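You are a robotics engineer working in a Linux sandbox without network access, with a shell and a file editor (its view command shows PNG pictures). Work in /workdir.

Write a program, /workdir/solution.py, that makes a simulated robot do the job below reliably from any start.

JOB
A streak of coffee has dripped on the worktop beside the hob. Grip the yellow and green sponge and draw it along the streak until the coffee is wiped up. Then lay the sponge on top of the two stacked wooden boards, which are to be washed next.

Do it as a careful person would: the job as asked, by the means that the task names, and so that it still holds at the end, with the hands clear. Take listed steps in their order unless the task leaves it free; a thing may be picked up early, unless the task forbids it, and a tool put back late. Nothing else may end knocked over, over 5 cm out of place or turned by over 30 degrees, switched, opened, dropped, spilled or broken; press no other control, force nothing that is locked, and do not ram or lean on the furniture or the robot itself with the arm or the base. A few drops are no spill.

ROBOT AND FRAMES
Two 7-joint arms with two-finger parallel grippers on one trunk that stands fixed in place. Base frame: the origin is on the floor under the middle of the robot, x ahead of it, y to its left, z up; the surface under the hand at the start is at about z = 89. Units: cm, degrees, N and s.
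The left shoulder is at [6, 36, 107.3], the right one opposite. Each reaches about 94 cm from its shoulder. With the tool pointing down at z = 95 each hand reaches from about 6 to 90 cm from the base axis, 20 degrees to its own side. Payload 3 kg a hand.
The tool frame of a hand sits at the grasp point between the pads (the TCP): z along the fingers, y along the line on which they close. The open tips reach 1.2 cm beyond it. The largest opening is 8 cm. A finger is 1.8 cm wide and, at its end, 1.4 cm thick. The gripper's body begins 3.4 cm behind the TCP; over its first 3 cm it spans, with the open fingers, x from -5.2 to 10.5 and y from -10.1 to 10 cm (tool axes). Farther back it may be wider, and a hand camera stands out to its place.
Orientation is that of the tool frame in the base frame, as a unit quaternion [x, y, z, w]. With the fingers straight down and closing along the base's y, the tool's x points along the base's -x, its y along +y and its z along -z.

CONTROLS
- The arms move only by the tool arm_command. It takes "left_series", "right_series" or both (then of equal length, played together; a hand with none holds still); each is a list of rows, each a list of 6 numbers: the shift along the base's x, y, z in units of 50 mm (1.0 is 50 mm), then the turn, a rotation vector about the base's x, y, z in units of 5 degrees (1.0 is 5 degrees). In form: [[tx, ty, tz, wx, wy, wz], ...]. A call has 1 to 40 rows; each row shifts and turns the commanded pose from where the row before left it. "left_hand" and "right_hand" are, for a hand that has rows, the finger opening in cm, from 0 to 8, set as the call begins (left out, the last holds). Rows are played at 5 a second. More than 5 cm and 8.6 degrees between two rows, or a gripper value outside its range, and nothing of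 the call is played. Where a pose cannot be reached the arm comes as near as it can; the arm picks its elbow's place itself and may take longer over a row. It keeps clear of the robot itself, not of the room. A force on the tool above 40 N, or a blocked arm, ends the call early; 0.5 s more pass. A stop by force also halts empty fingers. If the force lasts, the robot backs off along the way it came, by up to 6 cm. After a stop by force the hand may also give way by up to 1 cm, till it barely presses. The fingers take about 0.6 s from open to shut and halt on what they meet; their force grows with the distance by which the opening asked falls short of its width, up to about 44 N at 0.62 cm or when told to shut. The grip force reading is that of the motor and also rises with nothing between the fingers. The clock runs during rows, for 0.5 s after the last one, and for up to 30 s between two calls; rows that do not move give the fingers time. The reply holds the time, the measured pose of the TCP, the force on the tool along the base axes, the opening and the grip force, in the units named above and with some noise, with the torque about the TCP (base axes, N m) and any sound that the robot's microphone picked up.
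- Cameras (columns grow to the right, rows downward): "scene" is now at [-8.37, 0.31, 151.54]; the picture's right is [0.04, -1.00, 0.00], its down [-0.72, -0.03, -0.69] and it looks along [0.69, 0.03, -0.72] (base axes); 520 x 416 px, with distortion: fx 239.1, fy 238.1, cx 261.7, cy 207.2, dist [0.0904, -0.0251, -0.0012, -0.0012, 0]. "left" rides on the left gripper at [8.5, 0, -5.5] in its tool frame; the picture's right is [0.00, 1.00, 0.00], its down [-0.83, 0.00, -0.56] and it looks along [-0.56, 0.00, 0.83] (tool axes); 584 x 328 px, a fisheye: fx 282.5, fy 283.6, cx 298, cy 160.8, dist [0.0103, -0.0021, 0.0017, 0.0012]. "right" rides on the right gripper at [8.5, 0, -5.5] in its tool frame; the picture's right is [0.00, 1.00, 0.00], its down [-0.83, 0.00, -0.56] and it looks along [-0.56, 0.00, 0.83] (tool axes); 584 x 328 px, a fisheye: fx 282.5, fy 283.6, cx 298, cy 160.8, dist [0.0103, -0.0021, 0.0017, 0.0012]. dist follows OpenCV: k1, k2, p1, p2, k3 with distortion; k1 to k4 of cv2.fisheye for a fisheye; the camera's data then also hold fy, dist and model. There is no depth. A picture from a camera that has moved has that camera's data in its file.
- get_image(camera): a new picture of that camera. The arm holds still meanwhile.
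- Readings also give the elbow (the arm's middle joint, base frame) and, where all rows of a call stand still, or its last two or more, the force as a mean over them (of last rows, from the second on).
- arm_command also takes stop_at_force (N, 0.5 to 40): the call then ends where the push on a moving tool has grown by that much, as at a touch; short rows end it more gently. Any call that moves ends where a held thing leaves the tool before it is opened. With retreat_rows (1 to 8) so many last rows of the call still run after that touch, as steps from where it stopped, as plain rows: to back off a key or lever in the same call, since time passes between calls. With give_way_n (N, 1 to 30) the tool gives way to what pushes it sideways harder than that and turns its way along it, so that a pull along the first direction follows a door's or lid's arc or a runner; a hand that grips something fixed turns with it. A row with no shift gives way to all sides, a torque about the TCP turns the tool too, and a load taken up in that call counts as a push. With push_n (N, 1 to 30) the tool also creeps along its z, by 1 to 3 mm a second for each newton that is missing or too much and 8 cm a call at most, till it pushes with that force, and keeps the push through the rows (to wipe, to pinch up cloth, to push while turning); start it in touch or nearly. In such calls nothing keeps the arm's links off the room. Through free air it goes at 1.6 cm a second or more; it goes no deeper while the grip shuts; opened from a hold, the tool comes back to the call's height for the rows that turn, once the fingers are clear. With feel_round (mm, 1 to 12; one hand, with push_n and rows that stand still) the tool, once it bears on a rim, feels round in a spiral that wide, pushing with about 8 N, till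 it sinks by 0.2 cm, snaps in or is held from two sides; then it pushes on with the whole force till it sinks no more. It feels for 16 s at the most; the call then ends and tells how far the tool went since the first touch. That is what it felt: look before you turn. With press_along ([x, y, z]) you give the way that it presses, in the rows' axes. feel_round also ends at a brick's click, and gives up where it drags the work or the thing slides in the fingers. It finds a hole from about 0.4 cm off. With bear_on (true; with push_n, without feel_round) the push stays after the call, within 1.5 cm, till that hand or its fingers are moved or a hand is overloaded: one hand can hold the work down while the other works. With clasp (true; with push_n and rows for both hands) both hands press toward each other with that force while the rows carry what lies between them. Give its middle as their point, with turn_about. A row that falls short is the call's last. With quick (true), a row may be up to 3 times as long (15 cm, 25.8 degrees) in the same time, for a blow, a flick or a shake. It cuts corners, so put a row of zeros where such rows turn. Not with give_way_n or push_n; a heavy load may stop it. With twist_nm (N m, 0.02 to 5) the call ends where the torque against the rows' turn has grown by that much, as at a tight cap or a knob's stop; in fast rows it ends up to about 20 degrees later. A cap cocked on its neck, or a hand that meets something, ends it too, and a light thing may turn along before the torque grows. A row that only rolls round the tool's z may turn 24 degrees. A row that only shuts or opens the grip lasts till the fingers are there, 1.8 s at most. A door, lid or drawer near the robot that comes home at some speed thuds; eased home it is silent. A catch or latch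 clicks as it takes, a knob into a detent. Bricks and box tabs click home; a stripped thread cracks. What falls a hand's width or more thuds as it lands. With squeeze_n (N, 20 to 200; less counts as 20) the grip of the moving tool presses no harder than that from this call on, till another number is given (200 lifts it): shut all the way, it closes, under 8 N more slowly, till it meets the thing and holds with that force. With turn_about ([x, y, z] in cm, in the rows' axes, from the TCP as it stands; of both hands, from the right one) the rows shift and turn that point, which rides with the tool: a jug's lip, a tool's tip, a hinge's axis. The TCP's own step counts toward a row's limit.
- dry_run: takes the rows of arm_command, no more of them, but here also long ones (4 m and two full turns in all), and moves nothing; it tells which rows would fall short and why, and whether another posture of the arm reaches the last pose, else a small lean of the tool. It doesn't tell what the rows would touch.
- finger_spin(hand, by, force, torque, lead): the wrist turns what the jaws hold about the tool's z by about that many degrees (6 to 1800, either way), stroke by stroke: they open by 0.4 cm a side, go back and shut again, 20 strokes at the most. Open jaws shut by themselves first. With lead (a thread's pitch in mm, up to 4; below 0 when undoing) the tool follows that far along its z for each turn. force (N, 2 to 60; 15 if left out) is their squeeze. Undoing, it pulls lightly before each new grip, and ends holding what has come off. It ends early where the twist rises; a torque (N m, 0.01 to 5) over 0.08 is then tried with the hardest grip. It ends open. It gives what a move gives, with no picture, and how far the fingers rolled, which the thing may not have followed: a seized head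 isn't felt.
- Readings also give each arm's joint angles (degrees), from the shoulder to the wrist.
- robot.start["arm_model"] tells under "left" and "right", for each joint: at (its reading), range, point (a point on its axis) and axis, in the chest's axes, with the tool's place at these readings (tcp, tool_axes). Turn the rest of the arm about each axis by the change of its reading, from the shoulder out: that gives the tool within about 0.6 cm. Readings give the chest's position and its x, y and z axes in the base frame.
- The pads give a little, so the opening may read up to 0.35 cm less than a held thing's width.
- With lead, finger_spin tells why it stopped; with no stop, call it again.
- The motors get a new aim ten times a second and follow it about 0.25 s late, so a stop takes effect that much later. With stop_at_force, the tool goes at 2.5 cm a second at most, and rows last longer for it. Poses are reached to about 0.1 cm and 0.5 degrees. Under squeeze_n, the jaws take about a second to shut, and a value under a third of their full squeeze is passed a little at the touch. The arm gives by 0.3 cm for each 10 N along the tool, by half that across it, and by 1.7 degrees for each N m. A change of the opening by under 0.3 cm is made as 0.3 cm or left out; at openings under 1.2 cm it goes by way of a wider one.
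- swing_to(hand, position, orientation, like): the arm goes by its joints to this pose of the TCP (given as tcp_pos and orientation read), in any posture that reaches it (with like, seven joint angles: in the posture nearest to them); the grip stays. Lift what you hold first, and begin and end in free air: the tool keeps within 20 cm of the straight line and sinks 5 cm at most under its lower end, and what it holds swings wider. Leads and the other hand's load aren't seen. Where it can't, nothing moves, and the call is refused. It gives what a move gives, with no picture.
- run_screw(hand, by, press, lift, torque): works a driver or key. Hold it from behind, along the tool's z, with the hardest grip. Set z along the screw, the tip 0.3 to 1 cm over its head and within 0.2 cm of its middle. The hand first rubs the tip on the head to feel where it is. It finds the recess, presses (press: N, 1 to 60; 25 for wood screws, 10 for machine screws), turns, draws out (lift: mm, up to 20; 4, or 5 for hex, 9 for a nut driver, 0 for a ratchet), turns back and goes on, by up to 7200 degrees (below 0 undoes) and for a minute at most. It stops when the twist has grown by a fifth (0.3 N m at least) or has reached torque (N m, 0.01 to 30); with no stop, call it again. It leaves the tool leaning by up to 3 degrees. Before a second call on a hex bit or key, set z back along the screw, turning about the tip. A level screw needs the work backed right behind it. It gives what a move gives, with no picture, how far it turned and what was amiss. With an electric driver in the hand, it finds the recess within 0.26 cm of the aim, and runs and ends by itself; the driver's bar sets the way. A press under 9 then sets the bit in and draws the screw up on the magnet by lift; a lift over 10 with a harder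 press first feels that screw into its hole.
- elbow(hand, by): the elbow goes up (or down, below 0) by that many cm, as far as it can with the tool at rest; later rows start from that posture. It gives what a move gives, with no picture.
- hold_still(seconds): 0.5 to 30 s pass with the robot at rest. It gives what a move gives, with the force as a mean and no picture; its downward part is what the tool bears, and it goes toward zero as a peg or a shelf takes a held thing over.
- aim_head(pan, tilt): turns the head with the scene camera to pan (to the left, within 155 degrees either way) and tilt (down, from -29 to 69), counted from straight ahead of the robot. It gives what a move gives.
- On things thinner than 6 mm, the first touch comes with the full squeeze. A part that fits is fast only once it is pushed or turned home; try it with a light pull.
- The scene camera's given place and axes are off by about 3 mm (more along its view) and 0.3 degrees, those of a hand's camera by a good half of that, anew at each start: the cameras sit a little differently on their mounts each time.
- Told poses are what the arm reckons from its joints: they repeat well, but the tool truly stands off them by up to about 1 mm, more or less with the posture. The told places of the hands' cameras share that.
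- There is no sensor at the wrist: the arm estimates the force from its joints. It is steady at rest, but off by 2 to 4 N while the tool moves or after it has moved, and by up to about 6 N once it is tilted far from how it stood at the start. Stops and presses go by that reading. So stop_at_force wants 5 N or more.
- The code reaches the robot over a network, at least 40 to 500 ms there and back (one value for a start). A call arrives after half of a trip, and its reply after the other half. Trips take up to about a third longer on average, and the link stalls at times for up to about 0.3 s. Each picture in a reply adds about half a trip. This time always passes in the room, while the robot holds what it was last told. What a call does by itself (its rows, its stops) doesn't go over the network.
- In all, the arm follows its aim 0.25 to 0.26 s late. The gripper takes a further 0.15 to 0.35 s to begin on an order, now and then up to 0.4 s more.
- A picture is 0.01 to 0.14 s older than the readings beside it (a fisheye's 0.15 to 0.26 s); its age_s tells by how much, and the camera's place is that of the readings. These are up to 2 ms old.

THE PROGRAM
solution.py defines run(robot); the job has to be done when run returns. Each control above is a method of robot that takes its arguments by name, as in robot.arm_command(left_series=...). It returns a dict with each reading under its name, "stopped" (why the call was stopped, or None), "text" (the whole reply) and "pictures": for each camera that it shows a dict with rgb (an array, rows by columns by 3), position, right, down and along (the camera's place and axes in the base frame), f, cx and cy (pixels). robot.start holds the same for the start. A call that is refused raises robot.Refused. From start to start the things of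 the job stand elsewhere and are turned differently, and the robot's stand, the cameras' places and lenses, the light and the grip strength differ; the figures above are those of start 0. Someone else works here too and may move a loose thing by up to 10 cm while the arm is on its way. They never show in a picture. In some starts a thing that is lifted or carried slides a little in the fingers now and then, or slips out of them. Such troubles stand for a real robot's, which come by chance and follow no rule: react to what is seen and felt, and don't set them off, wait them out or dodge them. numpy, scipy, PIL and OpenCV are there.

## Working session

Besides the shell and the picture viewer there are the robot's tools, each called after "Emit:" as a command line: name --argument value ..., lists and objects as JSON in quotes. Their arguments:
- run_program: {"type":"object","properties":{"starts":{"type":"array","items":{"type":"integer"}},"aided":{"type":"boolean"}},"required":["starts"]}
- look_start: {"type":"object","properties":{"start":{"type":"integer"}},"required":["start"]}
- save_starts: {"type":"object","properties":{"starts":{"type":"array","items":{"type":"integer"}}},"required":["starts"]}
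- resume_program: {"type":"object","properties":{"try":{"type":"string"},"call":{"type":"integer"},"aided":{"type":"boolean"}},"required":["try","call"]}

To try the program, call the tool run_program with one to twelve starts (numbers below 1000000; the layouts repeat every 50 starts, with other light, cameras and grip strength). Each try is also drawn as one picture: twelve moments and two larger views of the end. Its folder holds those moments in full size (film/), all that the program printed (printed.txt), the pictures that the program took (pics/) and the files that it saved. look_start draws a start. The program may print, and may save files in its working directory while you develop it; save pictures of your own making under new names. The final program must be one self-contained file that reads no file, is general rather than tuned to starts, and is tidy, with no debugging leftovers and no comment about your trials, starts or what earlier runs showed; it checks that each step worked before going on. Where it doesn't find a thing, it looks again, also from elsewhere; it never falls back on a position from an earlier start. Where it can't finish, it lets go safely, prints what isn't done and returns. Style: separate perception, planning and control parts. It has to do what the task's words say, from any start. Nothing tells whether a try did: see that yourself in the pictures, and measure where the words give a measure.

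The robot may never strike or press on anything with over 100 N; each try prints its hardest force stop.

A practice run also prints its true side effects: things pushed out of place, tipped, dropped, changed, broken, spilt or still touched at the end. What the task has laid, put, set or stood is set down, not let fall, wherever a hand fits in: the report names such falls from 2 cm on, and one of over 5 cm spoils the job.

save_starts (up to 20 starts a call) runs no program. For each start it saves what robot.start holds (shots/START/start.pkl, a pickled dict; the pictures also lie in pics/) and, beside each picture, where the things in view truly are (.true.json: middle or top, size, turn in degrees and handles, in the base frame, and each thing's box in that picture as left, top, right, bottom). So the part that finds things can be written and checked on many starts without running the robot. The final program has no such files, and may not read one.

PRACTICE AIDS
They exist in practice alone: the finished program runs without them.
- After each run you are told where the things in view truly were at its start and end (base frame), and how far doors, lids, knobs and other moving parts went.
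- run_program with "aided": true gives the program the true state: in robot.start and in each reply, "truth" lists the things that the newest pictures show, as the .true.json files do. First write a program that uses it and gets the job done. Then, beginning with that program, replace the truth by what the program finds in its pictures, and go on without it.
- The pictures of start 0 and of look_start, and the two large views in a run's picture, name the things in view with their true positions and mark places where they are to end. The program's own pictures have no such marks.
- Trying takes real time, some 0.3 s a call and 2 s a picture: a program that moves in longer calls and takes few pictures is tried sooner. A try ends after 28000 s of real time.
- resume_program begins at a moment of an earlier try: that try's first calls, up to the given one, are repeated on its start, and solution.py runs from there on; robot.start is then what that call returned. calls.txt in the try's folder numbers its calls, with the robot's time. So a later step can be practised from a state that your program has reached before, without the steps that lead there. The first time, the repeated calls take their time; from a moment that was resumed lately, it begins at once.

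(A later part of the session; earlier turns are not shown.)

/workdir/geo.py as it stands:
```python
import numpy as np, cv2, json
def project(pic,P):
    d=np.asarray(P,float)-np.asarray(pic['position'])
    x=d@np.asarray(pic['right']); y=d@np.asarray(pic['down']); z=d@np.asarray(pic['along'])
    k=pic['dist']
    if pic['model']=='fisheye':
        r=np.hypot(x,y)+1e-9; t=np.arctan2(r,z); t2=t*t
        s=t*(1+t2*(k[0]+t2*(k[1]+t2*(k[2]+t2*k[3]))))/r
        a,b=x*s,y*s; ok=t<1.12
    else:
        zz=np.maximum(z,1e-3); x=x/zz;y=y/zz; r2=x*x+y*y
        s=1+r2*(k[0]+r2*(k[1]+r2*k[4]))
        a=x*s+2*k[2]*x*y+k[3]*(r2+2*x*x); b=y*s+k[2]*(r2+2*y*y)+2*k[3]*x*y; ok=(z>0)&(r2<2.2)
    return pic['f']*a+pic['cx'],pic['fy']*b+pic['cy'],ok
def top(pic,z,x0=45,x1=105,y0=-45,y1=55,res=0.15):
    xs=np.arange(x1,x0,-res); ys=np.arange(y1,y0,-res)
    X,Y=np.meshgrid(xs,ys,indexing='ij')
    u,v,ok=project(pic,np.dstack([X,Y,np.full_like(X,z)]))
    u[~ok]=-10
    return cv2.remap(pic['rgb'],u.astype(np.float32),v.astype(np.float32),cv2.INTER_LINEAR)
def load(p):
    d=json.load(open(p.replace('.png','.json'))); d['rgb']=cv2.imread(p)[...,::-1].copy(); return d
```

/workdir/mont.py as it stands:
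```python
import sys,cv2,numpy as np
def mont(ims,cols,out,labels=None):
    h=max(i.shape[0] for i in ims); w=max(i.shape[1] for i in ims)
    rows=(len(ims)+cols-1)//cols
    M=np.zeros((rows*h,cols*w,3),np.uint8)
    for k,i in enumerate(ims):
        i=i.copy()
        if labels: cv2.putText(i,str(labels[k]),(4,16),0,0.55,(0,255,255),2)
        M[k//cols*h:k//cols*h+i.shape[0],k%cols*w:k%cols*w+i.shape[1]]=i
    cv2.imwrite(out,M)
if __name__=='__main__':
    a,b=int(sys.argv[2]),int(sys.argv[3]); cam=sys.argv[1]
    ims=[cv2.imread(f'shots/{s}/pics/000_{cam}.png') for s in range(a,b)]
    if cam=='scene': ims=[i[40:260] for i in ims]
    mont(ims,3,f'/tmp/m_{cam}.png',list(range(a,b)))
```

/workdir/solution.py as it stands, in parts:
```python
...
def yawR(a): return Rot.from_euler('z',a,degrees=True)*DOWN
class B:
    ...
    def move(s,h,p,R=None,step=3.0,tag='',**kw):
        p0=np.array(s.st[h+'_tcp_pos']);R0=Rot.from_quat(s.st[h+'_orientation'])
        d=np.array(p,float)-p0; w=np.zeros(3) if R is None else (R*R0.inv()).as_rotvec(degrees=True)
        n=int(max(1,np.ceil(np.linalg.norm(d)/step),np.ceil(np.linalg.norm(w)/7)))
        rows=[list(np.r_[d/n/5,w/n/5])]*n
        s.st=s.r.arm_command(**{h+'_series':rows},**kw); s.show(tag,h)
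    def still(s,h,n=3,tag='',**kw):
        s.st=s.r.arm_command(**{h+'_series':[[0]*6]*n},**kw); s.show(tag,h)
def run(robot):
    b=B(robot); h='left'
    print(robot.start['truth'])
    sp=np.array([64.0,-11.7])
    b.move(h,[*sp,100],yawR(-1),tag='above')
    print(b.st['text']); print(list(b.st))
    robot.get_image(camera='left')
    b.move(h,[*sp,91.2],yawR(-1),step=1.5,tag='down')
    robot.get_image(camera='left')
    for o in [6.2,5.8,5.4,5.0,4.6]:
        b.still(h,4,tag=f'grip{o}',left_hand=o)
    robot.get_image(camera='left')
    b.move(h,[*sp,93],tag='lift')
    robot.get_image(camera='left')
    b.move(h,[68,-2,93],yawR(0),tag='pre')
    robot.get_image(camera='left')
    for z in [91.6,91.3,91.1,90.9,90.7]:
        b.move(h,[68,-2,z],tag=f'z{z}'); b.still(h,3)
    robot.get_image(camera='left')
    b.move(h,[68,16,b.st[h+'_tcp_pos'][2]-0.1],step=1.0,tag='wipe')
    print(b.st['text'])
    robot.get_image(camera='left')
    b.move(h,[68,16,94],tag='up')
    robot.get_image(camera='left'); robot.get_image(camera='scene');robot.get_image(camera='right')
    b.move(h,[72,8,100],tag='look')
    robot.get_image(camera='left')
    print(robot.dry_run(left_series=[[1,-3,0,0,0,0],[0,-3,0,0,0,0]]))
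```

Emit:
run_program --starts '[12]' --aided true

```text
start 12: the program ran to its end; ended at 33 s after 34 calls; force stops 0; side effects: sponge was laid on the spill, not wiped over it; picture: runs/003_start12/film.png
truly, at the start (base frame, cm): sponge middle [64.0, -11.7, 90.6]; wooden board middle [73.0, 33.0, 90.8], turned 180.0 degrees; coffee filter basket middle [89.6, -12.2, 113.2], turned to 0.0 degrees (shut 0.0, open 105.0); wooden board middle [73.0, 33.0, 89.6], turned 180.0 degrees; coffee jug middle [89.0, -10.4, 99.8], turned 106.0 degrees; ignition button middle [68.2, 55.2, 89.7], slid to -0.0 (shut 0.0, open 0.2); front right burner knob middle [74.5, 55.2, 90.5], turned to 0.0 degrees (shut 0.0, open 170.0); coffee maker middle [94.8, -11.4, 104.5], turned -166.0 degrees; coffee maker tank lid middle [102.5, -9.4, 119.5], turned to -0.0 degrees (shut 0.0, open 100.0)
truly, at the end (base frame, cm): sponge middle [64.0, -11.7, 90.6]; wooden board middle [73.0, 33.0, 90.8], turned 180.0 degrees; kettle switch middle [85.3, 14.2, 92.8], turned to 0.0 degrees (shut 0.0, open 14.0); kettle middle [92.4, 18.1, 101.4], turned 168.0 degrees; coffee jug middle [89.0, -10.4, 99.8], turned 106.0 degrees; wooden board middle [73.0, 33.0, 89.6], turned 180.0 degrees; kettle base middle [95.5, 17.5, 90.1], turned 168.0 degrees; coffee filter basket middle [89.6, -12.2, 113.2], turned to 0.0 degrees (shut 0.0, open 105.0); coffee maker switch middle [101.0, -1.9, 96.0], turned to -7.0 degrees (shut -7.0, open 7.0); coffee maker middle [94.8, -11.4, 104.5], turned -166.0 degrees; kettle base cord middle [108.2, 4.2, 90.9]; coffee maker tank lid middle [102.5, -9.4, 119.5], turned to -0.0 degrees (shut 0.0, open 100.0); kettle base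 plug middle [113.8, 1.5, 100.5], turned -90.0 degrees
truly, parts that move: coffee filter basket turns from 0 (shut) to 105 (open) degrees: 0 at the start, 0 to 0 on the way, 0 at the end; ignition button slides from 0 (shut) to 2 (open) mm: -0 at the start, -0 to -0 on the way, -0 at the end; front right burner knob turns from 0 (shut) to 170 (open) degrees: 0 at the start, 0 to 0 on the way, 0 at the end; coffee maker tank lid turns from 0 (shut) to 100 (open) degrees: -0 at the start, -0 to -0 on the way, -0 at the end; kettle switch turns from 0 (shut) to 14 (open) degrees: 0 at the start, 0 to 0 on the way, 0 at the end; kettle lid turns from 0 (shut) to 82 (open) degrees: -0 at the start, -0 to -0 on the way, -0 at the end; coffee maker switch turns from -7 (shut) to 7 (open) degrees: -7 at the start, -7 to -7 on the way, -7 at the end; front left burner knob turns from 0 (shut) to 170 (open) degrees: 0 at the start, 0 to 0 on the way, 0 at the end
degrees; no clear posture reaches the last pose from here)', 'truth': [{'name': 'sponge', 'centre': [64.0, -11.7, 90.6], 'corners': [[59.5, -14.7, 89.3], [68.4, -14.8, 89.3], [68.5, -8.8, 90.7], [59.5, -8.7, 91.9]], 'top_z': 92.2}, {'name': 'wooden board', 'centre': [73.0, 33.0, 90.8], 'size': [20.0, 16.0, 1.2], 'yaw': 180.0, 'tilt': 0, 'foot_top_z': [90.2, 91.4]}, {'name': 'kettle switch', 'centre': [85.3, 14.2, 92.8], 'handles': [[84.8, 14.0, 93.2]], 'moves': 'turns', 'axis': [0.31, -0.95, 0.0], 'pivot': [89.0, 15.4, 92.8], 'now': 0.0, 'shut_open': [0.0, 14.0]}, {'name': 'kettle', 'centre': [92.4, 18.1, 101.4], 'size': [21.1, 14.8, 21.7], 'yaw': 168.0, 'tilt': 0, 'foot_top_z': [90.6, 112.3], 'handles': [[83.9, 19.9, 102.1]]}, {'name': 'coffee jug', 'centre': [89.0, -10.4, 99.8], 'size': [17.4, 12.3, 13.1], 'yaw': 106.0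, 'tilt': 0, 'foot_top_z': [93.2, 106.3], 'handles': [[86.9, -3.1, 100.2]]}, {'name': 'wooden board', 'centre': [73.0, 33.0, 89.6], 'size': [20.0, 16.0, 1.2], 'yaw': 180.0, 'tilt': 0, 'foot_top_z': [89.0, 90.2]}, {'name': 'kettle base', 'centre': [95.5, 17.5, 90.1], 'size': [17.2, 17.2, 2.3], 'yaw': 168.0, 'tilt': 0, 'foot_top_z': [89.0, 91.3]}, {'name': 'kettle lid', 'centre': [95.2, 17.5, 112.2], 'handles': [[96.8, 17.2, 114.5]], 'moves': 'turns', 'axis': [-0.21, -0.98, 0.0], 'pivot': [89.1, 18.8, 112.2], 'now': -0.0, 'shut_open': [0.0, 82.0]}, {'name': 'coffee filter basket', 'centre': [89.6, -12.2, 113.2], 'handles': [[87.6, -4.4, 116.6]], 'moves': 'turns', 'axis': [0.0, 0.0, 1.0], 'pivot': [90.6, -20.3, 114.0], 'now': 0.0, 'shut_open': [0.0, 105.0]}, {'name': 'coffee maker switch', 'centre': [101.0, -1.9, 96.0], 'handles': [[100.9, -1.5, 95.3]], 'moves': 'turns', 'axis': [-0.97, -0.24, 0.0], 'pivot': [101.0, -2.0, 96.0], 'now': -7.0, 'shut_open': [-7.0, 7.0]}, {'name': 'coffee maker', 'centre': [94.8, -11.4, 104.5], 'size': [26.2, 15.6, 31.0], 'yaw': -166.0, 'tilt': 0, 'foot_top_z': [89.0, 120.0]}, {'name': 'kettle base cord', 'centre': [108.2, 4.2, 90.9], 'corners': [[112.4, 1.2, 91.2], [112.7, 1.5, 95.4], [100.0, 10.0, 89.8], [100.0, 10.0, 89.8]], 'top_z': 97.5}, {'name': 'coffee maker tank lid', 'centre': [102.5, -9.4, 119.5], 'handles': [[100.5, -1.6, 119.6]], 'moves': 'turns', 'axis': [0.97, 0.24, 0.0], 'pivot': [104.3, -16.6, 119.6], 'now': -0.0, 'shut_open': [0.0, 100.0]}, {'name': 'kettle base plug', 'centre': [113.8, 1.5, 100.5], 'size': [3.6, 4.0, 4.3], 'yaw': -90.0, 'tilt': 90, 'foot_top_z': [98.5, 102.5]}], 'pictures': {}}
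```

```bash
cd /workdir; cut -c1-330 runs/003_start12/printed.txt | tail -n +2; ls runs/003_start12 runs/003_start12/pics | head -60; head -40 runs/003_start12/calls.txt | cut -c1-150
```

```text
above 3.0 [59.95, 0.08, 103.74] [0.008, 1.0, -0.008, 0.002] F [-0.3, 6.9, 1.4] M [-0.6, 0.06, 0.04] op 8.01 0.0 None [] [([64.0, -11.7, 90.6], 92.2)]
time_s: 3.0
left_tcp_pos: [59.95, 0.08, 103.74]
left_orientation: [0.008, 1.0, -0.008, 0.002]
left_ft_force: [-0.3, 6.9, 1.4]
left_moment: [-0.6, 0.06, 0.04]
left_opening: 8.01
left_grasp_force: 0.0
left_joint angles: [16.8, 19.5, 18.9, 98.8, -6.4, 62.2, 36.8]
left_elbow: [22.41, 28.32, 134.49]
left hand out of reach, approached as far as the arm can: row 12 (row 12: the arm would meet the other arm; short by 0.9 cm and 0.0 degrees)
right_tcp_pos: [58.85, -15.5, 116.01]
right_orientation: [0.003, 1.0, -0.002, 0.001]
right_ft_force: [-0.5, -8.3, -0.7]
right_moment: [0.19, -0.3, -0.13]
right_opening: 7.92
right_grasp_force: 0.0
right_joint angles: [17.0, 0.8, 4.4, 104.4, -0.3, 74.8, 21.7]
right_elbow: [14.12, -32.9, 138.81]
left joints allow a turn about the tool's z of: [270.0, -80.0]
chest position: [0.01, -0.0, 107.31]
chest axes: [[1.0, -0.0001, 0.0], [0.0001, 1.0, 0.0], [0.0, 0.0, 1.0]]
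head pan, tilt: [15.5, 39.0]
['stopped', 'text', 'time_s', 'left_tcp_pos', 'left_orientation', 'left_ft_force', 'left_moment', 'left_opening', 'left_grasp_force', 'left_joint angles', 'left_elbow', 'left hand out of reach, approached as far as the arm can', 'right_tcp_pos', 'right_orientation', 'right_ft_force', 'right_moment', 'right_opening', 'right_grasp
down 4.0 [59.96, 0.05, 103.72] [0.007, 1.0, -0.009, 0.002] F [-0.4, 7.0, 0.9] M [-0.6, 0.06, -0.02] op 8.01 0.0 None [] [([64.0, -11.7, 90.6], 92.2)]
grip6.2 5.9 [59.97, 0.03, 103.72] [0.008, 1.0, -0.01, 0.002] F [-0.3, 7.2, 0.3] M [-0.61, 0.07, -0.05] op 6.21 0.0 None [] [([64.0, -11.7, 90.6], 92.2)]
grip5.8 7.3 [59.98, -0.01, 103.7] [0.009, 1.0, -0.011, 0.001] F [-0.3, 7.4, 0.6] M [-0.62, 0.04, -0.08] op 5.79 0.0 None [] [([64.0, -11.7, 90.6], 92.2)]
grip5.4 8.7 [59.97, -0.04, 103.68] [0.007, 1.0, -0.011, 0.001] F [-0.9, 7.3, 0.3] M [-0.59, -0.04, -0.14] op 5.4 0.1 None [] [([64.0, -11.7, 90.6], 92.2)]
grip5.0 10.3 [59.97, -0.0, 103.71] [0.009, 1.0, -0.009, 0.0] F [-0.9, 8.1, 0.1] M [-0.67, -0.09, -0.15] op 5.01 0.0 None [] [([64.0, -11.7, 90.6], 92.2)]
grip4.6 12.2 [59.99, -0.02, 103.69] [0.008, 1.0, -0.01, 0.002] F [-2.0, 7.3, 0.0] M [-0.63, -0.16, -0.14] op 4.59 0.0 None [] [([64.0, -11.7, 90.6], 92.2)]
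lift 13.1 [59.99, -0.03, 103.69] [0.008, 1.0, -0.01, 0.002] F [-1.9, 7.3, 0.1] M [-0.63, -0.16, -0.15] op 4.59 0.0 None [] [([64.0, -11.7, 90.6], 92.2)]
pre 14.9 [67.82, -2.07, 93.2] [0.0, 1.0, 0.01, -0.003] F [0.1, 0.1, 1.0] M [0.0, 0.16, -0.08] op 4.59 0.0 None [] [([64.0, -11.7, 90.6], 92.2)]
z91.6 16.0 [68.04, -2.01, 91.51] [0.0, 1.0, 0.01, -0.003] F [0.4, 0.8, 1.2] M [-0.06, 0.16, 0.01] op 4.59 0.1 None [] [([64.0, -11.7, 90.6], 92.2)]
 17.2 [68.05, -2.0, 91.52] [0.0, 1.0, 0.01, -0.002] F [0.4, 0.6, 1.2] M [-0.04, 0.16, 0.04] op 4.59 0.2 None [] [([64.0, -11.7, 90.6], 92.2)]
z91.3 18.0 [67.99, -2.0, 91.26] [0.0, 1.0, 0.01, -0.003] F [-0.3, 0.6, 0.9] M [-0.01, 0.07, 0.05] op 4.59 0.0 None [] [([64.0, -11.7, 90.6], 92.2)]
 19.2 [67.95, -2.02, 91.27] [0.0, 1.0, 0.01, -0.003] F [0.0, 0.4, 1.2] M [0.02, 0.09, 0.03] op 4.59 0.1 None [] [([64.0, -11.7, 90.6], 92.2)]
z91.1 20.0 [68.07, -1.99, 91.13] [0.0, 1.0, 0.01, -0.003] F [-0.1, 0.0, 2.2] M [0.08, 0.06, 0.0] op 4.59 0.2 None [] [([64.0, -11.7, 90.6], 92.2)]
 21.2 [68.07, -1.99, 91.13] [0.0, 1.0, 0.01, -0.002] F [0.0, 0.0, 2.2] M [0.08, 0.06, 0.01] op 4.59 0.0 None [] [([64.0, -11.7, 90.6], 92.2)]
z90.9 22.0 [67.96, -2.02, 90.91] [0.0, 1.0, 0.01, -0.003] F [-0.4, 0.2, 2.0] M [0.08, 0.01, 0.05] op 4.59 0.0 None [] [([64.0, -11.7, 90.6], 92.2)]
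 23.2 [67.97, -2.02, 90.93] [0.0, 1.0, 0.01, -0.002] F [-0.3, 0.1, 2.0] M [0.09, 0.02, 0.05] op 4.59 0.0 None [] [([64.0, -11.7, 90.6], 92.2)]
z90.7 24.1 [67.97, -2.03, 90.69] [0.0, 1.0, 0.01, -0.003] F [-0.8, 0.2, 1.4] M [0.09, -0.02, 0.03] op 4.59 0.1 None [] [([64.0, -11.7, 90.6], 92.2)]
 25.2 [67.97, -2.03, 90.7] [0.0, 1.0, 0.01, -0.002] F [-0.8, 0.2, 1.4] M [0.09, -0.02, 0.03] op 4.59 0.0 None [] [([64.0, -11.7, 90.6], 92.2)]
wipe 29.8 [68.0, 16.07, 90.49] [0.0, 1.0, 0.01, -0.002] F [-0.3, -1.3, 1.4] M [0.17, 0.0, -0.03] op 4.59 0.1 None [] [([64.0, -11.7, 90.6], 92.2)]
time_s: 29.8
left_tcp_pos: [68.0, 16.07, 90.49]
left_orientation: [0.0, 1.0, 0.01, -0.002]
left_ft_force: [-0.3, -1.3, 1.4]
left_moment: [0.17, 0.0, -0.03]
left_opening: 4.59
left_grasp_force: 0.1
left_joint angles: [6.6, 29.7, 12.7, 103.0, -9.6, 48.9, 24.1]
left_elbow: [28.3, 31.61, 130.8]
right_tcp_pos: [58.77, -15.18, 115.98]
right_orientation: [-0.001, 1.0, 0.0, 0.001]
right_ft_force: [0.1, -1.6, 0.0]
right_moment: [0.11, -0.05, 0.01]
right_opening: 8.01
right_grasp_force: 0.2
right_joint angles: [17.1, 0.8, 4.5, 104.4, -0.1, 74.8, 21.5]
right_elbow: [14.09, -32.79, 138.82]
left joints allow a turn about the tool's z of: [260.0, -130.0]
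chest position: [0.01, -0.0, 107.31]
chest axes: [[1.0, 0.0, 0.0], [0.0, 1.0, 0.0], [0.0, 0.0, 1.0]]
head pan, tilt: [15.5, 39.0]
up 31.0 [67.98, 16.02, 93.94] [0.0, 1.0, 0.01, -0.003] F [0.2, 0.1, 0.9] M [0.08, 0.18, 0.02] op 4.59 0.0 None [] [([64.0, -11.7, 90.6], 92.2)]
look 32.8 [72.0, 7.94, 100.1] [0.0, 1.0, 0.01, -0.003] F [-0.2, 0.9, 0.5] M [0.08, -0.03, 0.0] op 4.59 0.0 None [] [([64.0, -11.7, 90.6], 92.2)]
{'stopped': None, 'text': 'left hand would fall short: row 1, 2 (row 1: the arm would meet the other arm; short by 6.9 cm and 0.0 degrees; no clear posture reaches the last pose from here)', 'left hand would fall short': 'row 1, 2 (row 1: the arm would meet the other arm; short by 6.9 cm and 0.0 degrees; no clear posture reaches
runs/003_start12:
calls.txt
film
film.png
pics
printed.txt
solution.py

runs/003_start12/pics:
000_left.json
000_left.png
000_right.json
000_right.png
000_scene.json
000_scene.png
002_left.json
002_left.png
004_left.json
004_left.png
012_left.json
012_left.png
014_left.json
014_left.png
016_left.json
016_left.png
029_left.json
029_left.png
032_left.json
032_left.png
034_left.json
034_left.png
035_scene.json
035_scene.png
036_right.json
036_right.png
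038_left.json
038_left.png
1 3.0 s arm_command
2 3.1 s get_image
3 4.0 s arm_command
4 4.0 s get_image
5 5.9 s arm_command
6 7.3 s arm_command
7 8.7 s arm_command
8 10.3 s arm_command
9 12.2 s arm_command
10 12.2 s get_image
11 13.1 s arm_command
12 13.2 s get_image
13 14.9 s arm_command
14 15.0 s get_image
15 16.0 s arm_command
16 17.2 s arm_command
17 18.0 s arm_command
18 19.2 s arm_command
19 20.0 s arm_command
20 21.2 s arm_command
21 22.0 s arm_command
22 23.2 s arm_command
23 24.1 s arm_command
24 25.2 s arm_command
25 25.4 s get_image
26 29.8 s arm_command
27 29.9 s get_image
28 31.0 s arm_command
29 31.1 s get_image
30 31.2 s get_image
31 31.4 s get_image
32 32.8 s arm_command
33 32.9 s get_image
34 33.1 s dry_run
```

View /workdir/runs/003_start12/film.png

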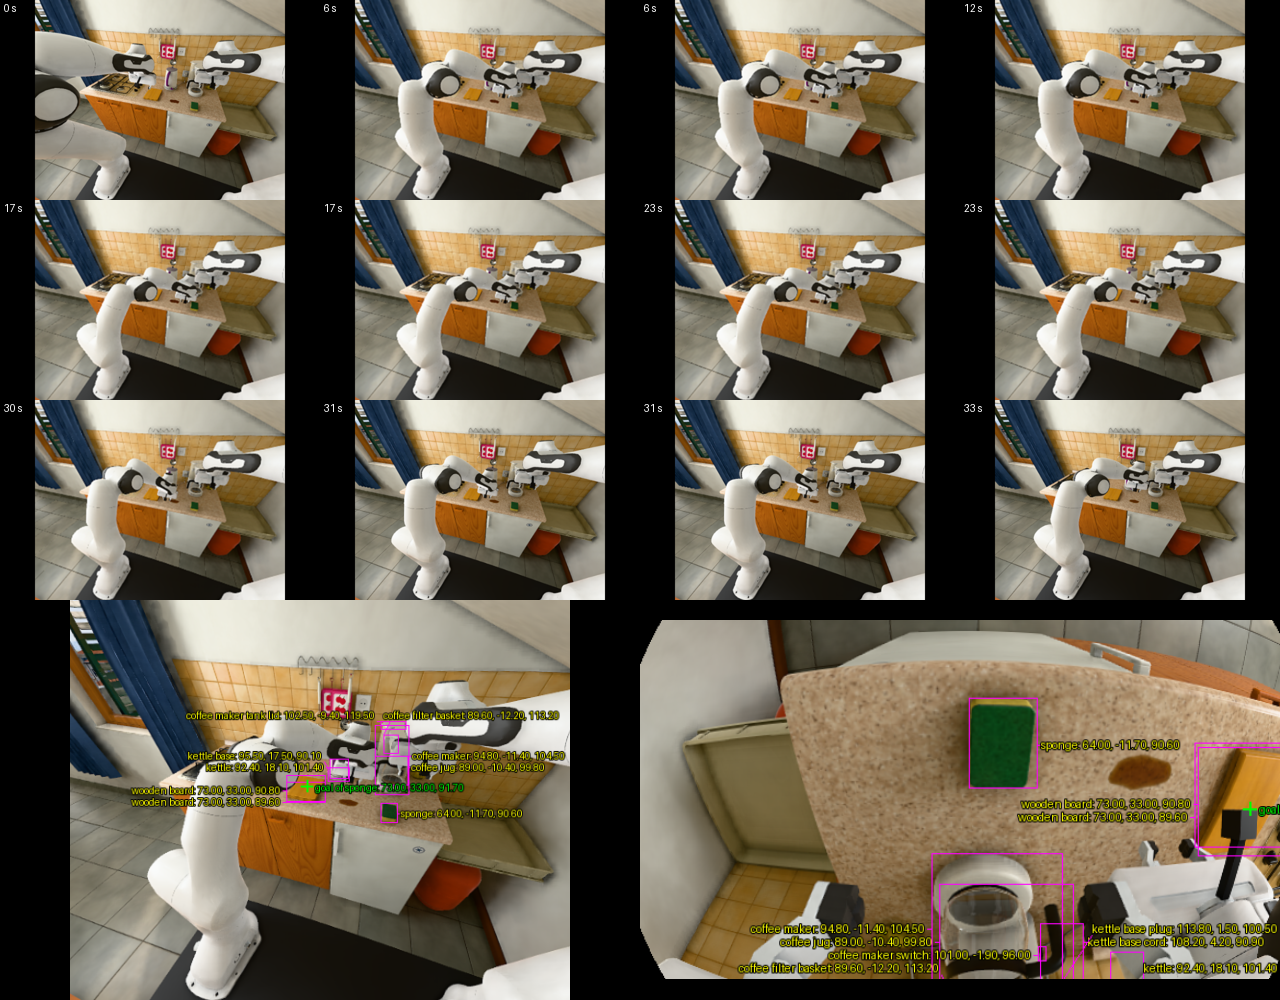

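```bash
cd /workdir; python3 - <<'E'
s=open('solution.py').read()
s=s[:s.index('def run')]+'''def run(robot):
    b=B(robot); h='left'
    sp=np.array([64.0,-11.7])
    b.move('right',[58,-42,116],yawR(30),tag='park')
    b.move(h,[*sp,100],yawR(-1),tag='above')
    robot.get_image(camera='left')
    b.move(h,[*sp,91.2],yawR(-1),step=1.5,tag='down')
    robot.get_image(camera='left')
    for o in [6.2,5.8,5.4,5.0,4.6]:
        b.still(h,4,tag=f'grip{o}',left_hand=o)
    robot.get_image(camera='left')
    b.move(h,[*sp,93],tag='lift')
    robot.get_image(camera='left')
    b.move(h,[68,-2,93],yawR(0),tag='pre')
    b.move('right',[62,-30,112],yawR(30),tag='watch')
    robot.get_image(camera='left')
    for z in [91.6,91.3,91.1,90.9,90.7]:
        b.move(h,[68,-2,z],tag=f'z{z}'); b.still(h,3)
    robot.get_image(camera='left');robot.get_image(camera='right')
    b.move(h,[68,16,b.st[h+'_tcp_pos'][2]-0.1],step=1.0,tag='wipe')
    print(b.st['text'])
    robot.get_image(camera='left')
    b.move(h,[68,16,94],tag='up')
    robot.get_image(camera='left'); robot.get_image(camera='scene');robot.get_image(camera='right')
    b.move(h,[72,20,95],tag='look')
    robot.get_image(camera='left');robot.get_image(camera='right')
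'''
open('solution.py','w').write(s)
E
```

```text
(no output)
```

Emit:
run_program --starts '[12]' --aided true

```text
start 12: the program ran to its end; ended at 38 s after 37 calls; force stops 0; side effects: sponge is still touched; picture: runs/004_start12/film.png
truly, at the start (base frame, cm): sponge middle [64.0, -11.7, 90.6]; wooden board middle [73.0, 33.0, 90.8], turned 180.0 degrees; coffee filter basket middle [89.6, -12.2, 113.2], turned to 0.0 degrees (shut 0.0, open 105.0); wooden board middle [73.0, 33.0, 89.6], turned 180.0 degrees; coffee jug middle [89.0, -10.4, 99.8], turned 106.0 degrees; ignition button middle [68.2, 55.2, 89.7], slid to -0.0 (shut 0.0, open 0.2); front right burner knob middle [74.5, 55.2, 90.5], turned to 0.0 degrees (shut 0.0, open 170.0); coffee maker middle [94.8, -11.4, 104.5], turned -166.0 degrees; coffee maker tank lid middle [102.5, -9.4, 119.5], turned to -0.0 degrees (shut 0.0, open 100.0)
truly, at the end (base frame, cm): sponge middle [72.0, 19.9, 94.4]; wooden board middle [73.0, 33.0, 90.8], turned 180.0 degrees; wooden board middle [73.0, 33.0, 89.6], turned 180.0 degrees; kettle switch middle [85.3, 14.2, 92.8], turned to 0.0 degrees (shut 0.0, open 14.0); kettle middle [92.4, 18.1, 101.4], turned 168.0 degrees; kettle base middle [95.5, 17.5, 90.1], turned 168.0 degrees; kettle lid middle [95.2, 17.5, 112.2], turned to -0.0 degrees (shut 0.0, open 82.0); coffee filter basket middle [89.6, -12.2, 113.2], turned to 0.0 degrees (shut 0.0, open 105.0); coffee jug middle [89.0, -10.4, 99.8], turned 106.0 degrees; front right burner knob middle [74.5, 55.2, 90.5], turned to 0.0 degrees (shut 0.0, open 170.0); front left burner knob middle [81.5, 55.2, 90.5], turned to 0.0 degrees (shut 0.0, open 170.0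); back right burner knob middle [88.5, 55.2, 90.5], turned to 0.0 degrees (shut 0.0, open 170.0); kettle base cord middle [108.2, 4.2, 90.9]; coffee maker middle [94.8, -11.4, 104.5], turned -166.0 degrees; back left burner knob middle [95.5, 55.2, 90.5], turned to 0.0 degrees (shut 0.0, open 170.0)
truly, parts that move: coffee filter basket turns from 0 (shut) to 105 (open) degrees: 0 at the start, 0 to 0 on the way, 0 at the end; ignition button slides from 0 (shut) to 2 (open) mm: -0 at the start, -0 to -0 on the way, -0 at the end; front right burner knob turns from 0 (shut) to 170 (open) degrees: 0 at the start, 0 to 0 on the way, 0 at the end; coffee maker tank lid turns from 0 (shut) to 100 (open) degrees: -0 at the start, -0 to -0 on the way, -0 at the end; kettle switch turns from 0 (shut) to 14 (open) degrees: 0 at the start, 0 to 0 on the way, 0 at the end; coffee maker switch turns from -7 (shut) to 7 (open) degrees: -7 at the start, -7 to -7 on the way, -7 at the end; kettle lid turns from 0 (shut) to 82 (open) degrees: -0 at the start, -0 to -0 on the way, -0 at the end; back right burner knob turns from 0 (shut) to 170 (open) degrees: 0 at the start, 0 to 0 on the way, 0 at the end
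0.4, 1.8] M [0.04, 0.11, 0.05] op 4.68 5.5 None [] [([68.0, -2.0, 91.1], 92.7)]
z91.3 23.2 [67.92, -2.02, 91.25] [0.002, 1.0, 0.0, -0.002] F [0.3, -1.4, 0.2] M [0.14, 0.22, 0.04] op 4.68 5.8 None [] [([67.9, -2.1, 90.7], 92.3)]
 24.4 [67.93, -2.02, 91.27] [0.002, 1.0, 0.0, -0.002] F [0.3, -1.3, 0.2] M [0.14, 0.23, 0.04] op 4.68 5.8 None [] [([67.9, -2.1, 90.7], 92.4)]
z91.1 25.2 [68.03, -2.01, 91.13] [0.002, 1.0, 0.0, -0.002] F [0.1, -1.0, 0.5] M [0.12, 0.21, 0.04] op 4.68 5.9 None [] [([68.0, -2.0, 90.6], 92.2)]
 26.4 [68.02, -2.01, 91.13] [0.002, 1.0, 0.0, -0.002] F [0.1, -1.0, 0.4] M [0.12, 0.21, 0.03] op 4.68 5.3 None [] [([68.0, -2.0, 90.6], 92.2)]
z90.9 27.3 [68.04, -2.02, 91.01] [0.002, 1.0, -0.001, -0.002] F [-0.5, -0.5, 2.3] M [0.07, 0.21, 0.04] op 4.68 5.6 None [] [([68.0, -2.1, 90.6], 92.2)]
 28.5 [68.03, -2.01, 91.0] [0.002, 1.0, -0.001, -0.002] F [-0.3, -0.6, 2.5] M [0.06, 0.21, 0.05] op 4.68 6.1 None [] [([68.0, -2.0, 90.6], 92.2)]
z90.7 29.3 [68.04, -2.04, 90.85] [0.002, 1.0, -0.001, -0.001] F [-0.7, 0.1, 5.6] M [0.09, 0.18, 0.1] op 4.68 6.2 None [] [([68.0, -2.1, 90.6], 92.2)]
 30.5 [68.04, -2.04, 90.84] [0.002, 1.0, -0.001, -0.001] F [-0.6, 0.0, 5.6] M [0.09, 0.19, 0.09] op 4.68 5.9 None [] [([68.0, -2.0, 90.6], 92.2)]
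wipe 35.2 [68.0, 15.81, 90.73] [0.003, 1.0, -0.004, 0.0] F [-0.1, -3.3, 8.5] M [-0.04, 0.07, -0.12] op 4.68 6.1 None [] [([68.0, 15.7, 90.6], 92.3)]
time_s: 35.2
left_tcp_pos: [68.0, 15.81, 90.73]
left_orientation: [0.003, 1.0, -0.004, 0.0]
left_ft_force: [-0.1, -3.3, 8.5]
left_moment: [-0.04, 0.07, -0.12]
left_opening: 4.68
left_grasp_force: 6.1
left_joint angles: [5.8, 29.3, 13.4, 103.5, -8.3, 48.0, 22.7]
left_elbow: [28.18, 31.8, 130.9]
right_tcp_pos: [61.95, -30.02, 112.03]
right_orientation: [-0.259, 0.966, 0.0, 0.0]
right_ft_force: [-0.2, -0.8, -0.2]
right_moment: [-0.11, -0.17, 0.03]
right_opening: 8.01
right_grasp_force: 0.0
right_joint angles: [10.3, 0.8, -4.2, 110.2, 0.1, 69.0, -23.9]
right_elbow: [14.71, -35.0, 138.79]
left joints allow a turn about the tool's z of: [260.0, -130.0]
chest position: [-0.01, -0.01, 107.31]
chest axes: [[1.0, 0.0, 0.0002], [0.0, 1.0, 0.0001], [-0.0002, -0.0001, 1.0]]
head pan, tilt: [15.5, 39.0]
up 36.4 [67.98, 16.35, 93.61] [0.003, 1.0, 0.0, -0.002] F [-0.5, 0.2, 0.3] M [0.25, 0.0, -0.05] op 4.68 5.8 None [] [([68.0, 16.3, 93.1], 94.7)]
look 37.8 [71.99, 19.9, 95.03] [-0.001, 1.0, 0.0, 0.001] F [-0.6, -0.2, -0.3] M [0.2, -0.06, -0.08] op 4.68 5.9 None [] [([72.0, 19.9, 94.5], 96.1)]
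```

```bash
cd /workdir; cut -c1-230 runs/004_start12/printed.txt | head -13; python3 - <<'E'
import glob,cv2
from mont import mont
f=sorted(glob.glob('runs/004_start12/pics/*.png'))[3:]
f=[x for x in f if 'scene' not in x]
mont([cv2.imread(x) for x in f],3,'/tmp/a.png',[x.split('/')[-1] for x in f])
E
```

```text
park 2.5 [57.94, -42.0, 116.03] [-0.259, 0.966, -0.001, 0.0] F [-0.1, -1.7, 0.1] M [0.11, -0.06, 0.11] op 8.01 0.0 None [] [([64.0, -11.7, 90.6], 92.2)]
above 6.3 [63.89, -11.61, 100.01] [0.007, 1.0, 0.002, 0.002] F [0.1, 1.3, 3.1] M [-0.08, 0.08, 0.02] op 8.01 0.0 None [] [([64.0, -11.7, 90.6], 92.2)]
down 8.2 [64.0, -11.77, 91.12] [0.008, 1.0, -0.001, -0.003] F [-0.5, -0.1, 1.4] M [0.11, -0.02, -0.05] op 8.01 0.1 None [] [([64.0, -11.7, 90.6], 92.2)]
grip6.2 10.2 [64.0, -11.78, 91.14] [0.012, 1.0, -0.001, -0.003] F [-0.2, -0.5, 2.0] M [0.17, 0.0, -0.06] op 6.24 1.2 None [] [([64.0, -11.8, 90.6], 92.2)]
grip5.8 12.0 [64.0, -11.78, 91.15] [0.012, 1.0, -0.001, -0.003] F [-0.1, -0.5, 2.1] M [0.16, 0.01, -0.06] op 5.79 2.7 None [] [([64.0, -11.8, 90.6], 92.2)]
grip5.4 13.2 [64.0, -11.78, 91.16] [0.012, 1.0, -0.001, -0.003] F [-0.1, -0.5, 2.0] M [0.15, 0.01, -0.05] op 5.4 3.6 stopped in row 2 (left hand): the held thing left the tool; the commanded pose is now the measured one [] [([64.0
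grip5.0 14.2 [64.01, -11.76, 91.19] [0.012, 1.0, -0.001, -0.003] F [-0.2, -0.4, 2.1] M [0.15, 0.01, -0.06] op 4.38 7.6 stopped in row 2 (left hand): the held thing left the tool; the commanded pose is now the measured one [] [([64
grip4.6 16.0 [64.01, -11.76, 91.19] [0.012, 1.0, -0.001, -0.003] F [-0.1, -0.5, 2.0] M [0.16, 0.01, -0.06] op 4.68 5.7 None [] [([64.0, -11.8, 90.7], 92.3)]
lift 17.1 [64.0, -11.74, 92.95] [0.011, 1.0, -0.001, -0.003] F [-1.5, -0.3, 1.1] M [0.19, -0.17, -0.03] op 4.68 5.2 None [] [([64.0, -11.8, 92.4], 94.0)]
pre 18.6 [67.97, -2.1, 93.1] [0.003, 1.0, -0.001, -0.002] F [-0.5, -0.3, 1.4] M [0.09, -0.01, 0.05] op 4.68 5.3 None [] [([67.9, -2.1, 92.5], 94.2)]
watch 20.2 [61.95, -29.98, 112.03] [-0.258, 0.966, 0.0, -0.001] F [-0.4, -0.3, -0.6] M [-0.17, -0.25, 0.01] op 8.01 0.0 None [] [([68.0, -2.1, 92.5], 94.1)]
z91.6 21.2 [68.04, -2.01, 91.65] [0.002, 1.0, 0.0, -0.002] F [-0.2, -0.5, 2.0] M [0.05, 0.12, 0.03] op 4.68 5.8 None [] [([68.0, -2.1, 91.1], 92.7)]
 22.4 [68.04, -1.99, 91.62] [0.002, 1.0, 0.0, -0.002] F [-0.3, -0.4, 1.8] M [0.04, 0.11, 0.05] op 4.68 5.5 None [] [([68.0, -2.0, 91.1], 92.7)]
```

View /tmp/a.png

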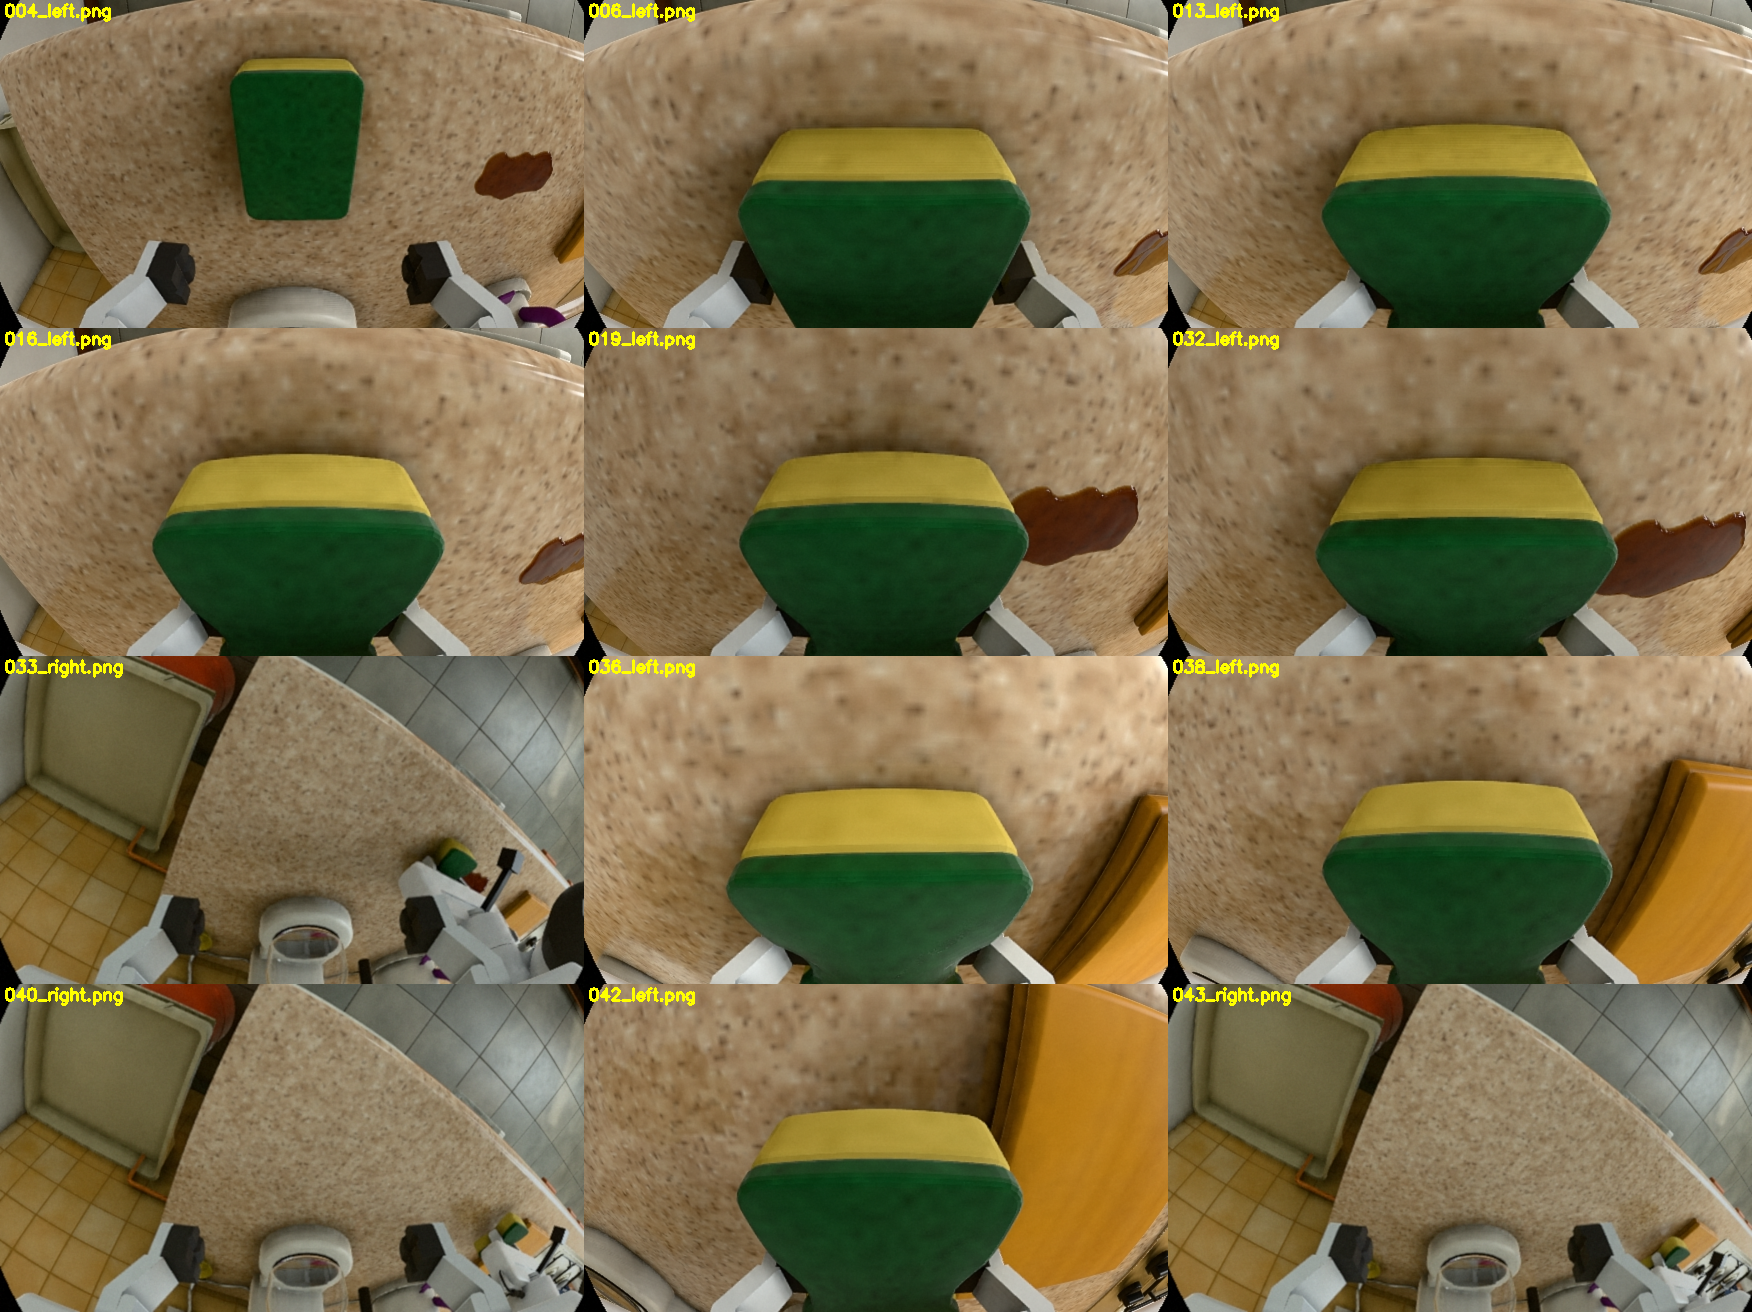

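```bash
cd /workdir; python3 - <<'E'
import glob,cv2
from mont import mont
from geo import *
ims=[];L=[]
for f in ['shots/12/pics/000_left.png','shots/12/pics/000_right.png','runs/003_start12/pics/000_left.png','runs/003_start12/pics/038_left.png','runs/003_start12/pics/036_right.png','runs/004_start12/pics/000_left.png','runs/004_start12/pics/000_right.png','runs/004_start12/pics/004_left.png','runs/004_start12/pics/019_left.png','runs/004_start12/pics/042_left.png','runs/004_start12/pics/043_right.png','runs/004_start12/pics/039_scene.png']:
    ims.append(top(load(f),89,56,80,-8,24,0.07)[...,::-1]);L.append(f[3:])
mont(ims,4,'/tmp/a.png',L)
E
ls runs/004_start12/film
```

```text
00_0s.png
01_6s.png
02_6s.png
03_12s.png
04_17s.png
05_22s.png
06_22s.png
07_28s.png
08_35s.png
09_37s.png
10_37s.png
11_38s.png
```

View /tmp/a.png

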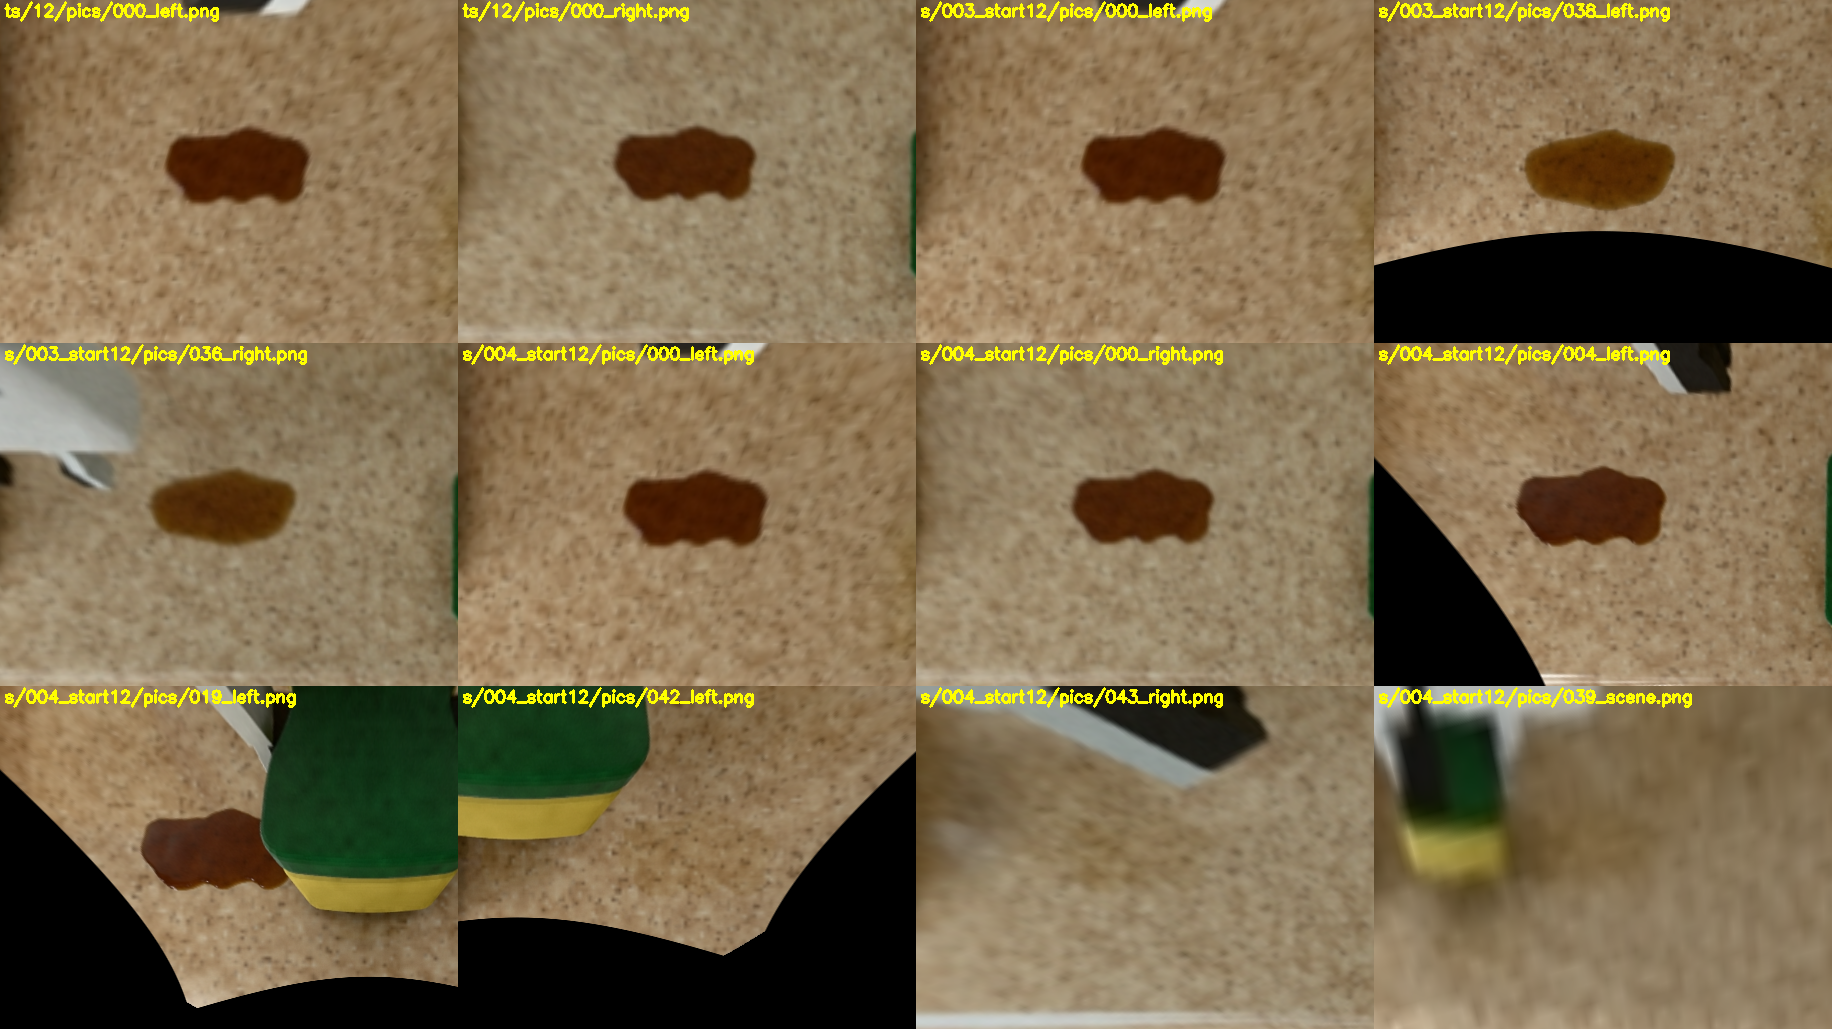

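```bash
cd /workdir; python3 - <<'E'
s=open('solution.py').read()
s=s[:s.index('def run')]+'''def run(robot):
    b=B(robot); h='left'
    sp=np.array([64.0,-11.7])
    b.move('right',[58,-42,116],yawR(0),tag='park')
    b.move(h,[*sp,100],yawR(-1),tag='above')
    b.move(h,[*sp,91.2],yawR(-1),step=1.5,tag='down')
    b.still(h,6,tag='grip',left_hand=3.6)
    b.still(h,2,tag='grip')
    robot.get_image(camera='left')
    b.move(h,[*sp,93],tag='lift')
    robot.get_image(camera='left')
    def look():
        p=b.st['left_tcp_pos']
        b.move(h,[p[0],p[1],95.5],tag='up')
        b.move(h,[70,33,95.5],yawR(0),tag='away')
        b.move('right',[66,-3,106],yawR(0),tag='watch')
        robot.get_image(camera='right')
        b.move('right',[62,-34,112],yawR(0),tag='park')
    look()
    for k in range(5):
        b.move(h,[68,-2,95.5],yawR(0),tag='pre')
        b.move(h,[68,-2,91.8],yawR(0),tag='pre')
        b.still(h,8,tag='press',push_n=7)
        b.move(h,[68,17,b.st[h+'_tcp_pos'][2]],step=1.0,tag='wipe',push_n=7)
        if k==0: print(b.st['text'])
        robot.get_image(camera='left')
        look()
    b.move(h,[73,33,95.5],yawR(0),tag='over')
    b.move(h,[73,33,93.0],step=0.3,tag='set',stop_at_force=5)
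    b.still(h,4,tag='open',left_hand=8)
    robot.get_image(camera='left')
    b.move(h,[73,33,106],tag='up')
    robot.get_image(camera='left')
    b.move(h,[68,12,106],tag='up')
    robot.get_image(camera='left')
'''
open('solution.py','w').write(s)
E
```

```text
(no output)
```

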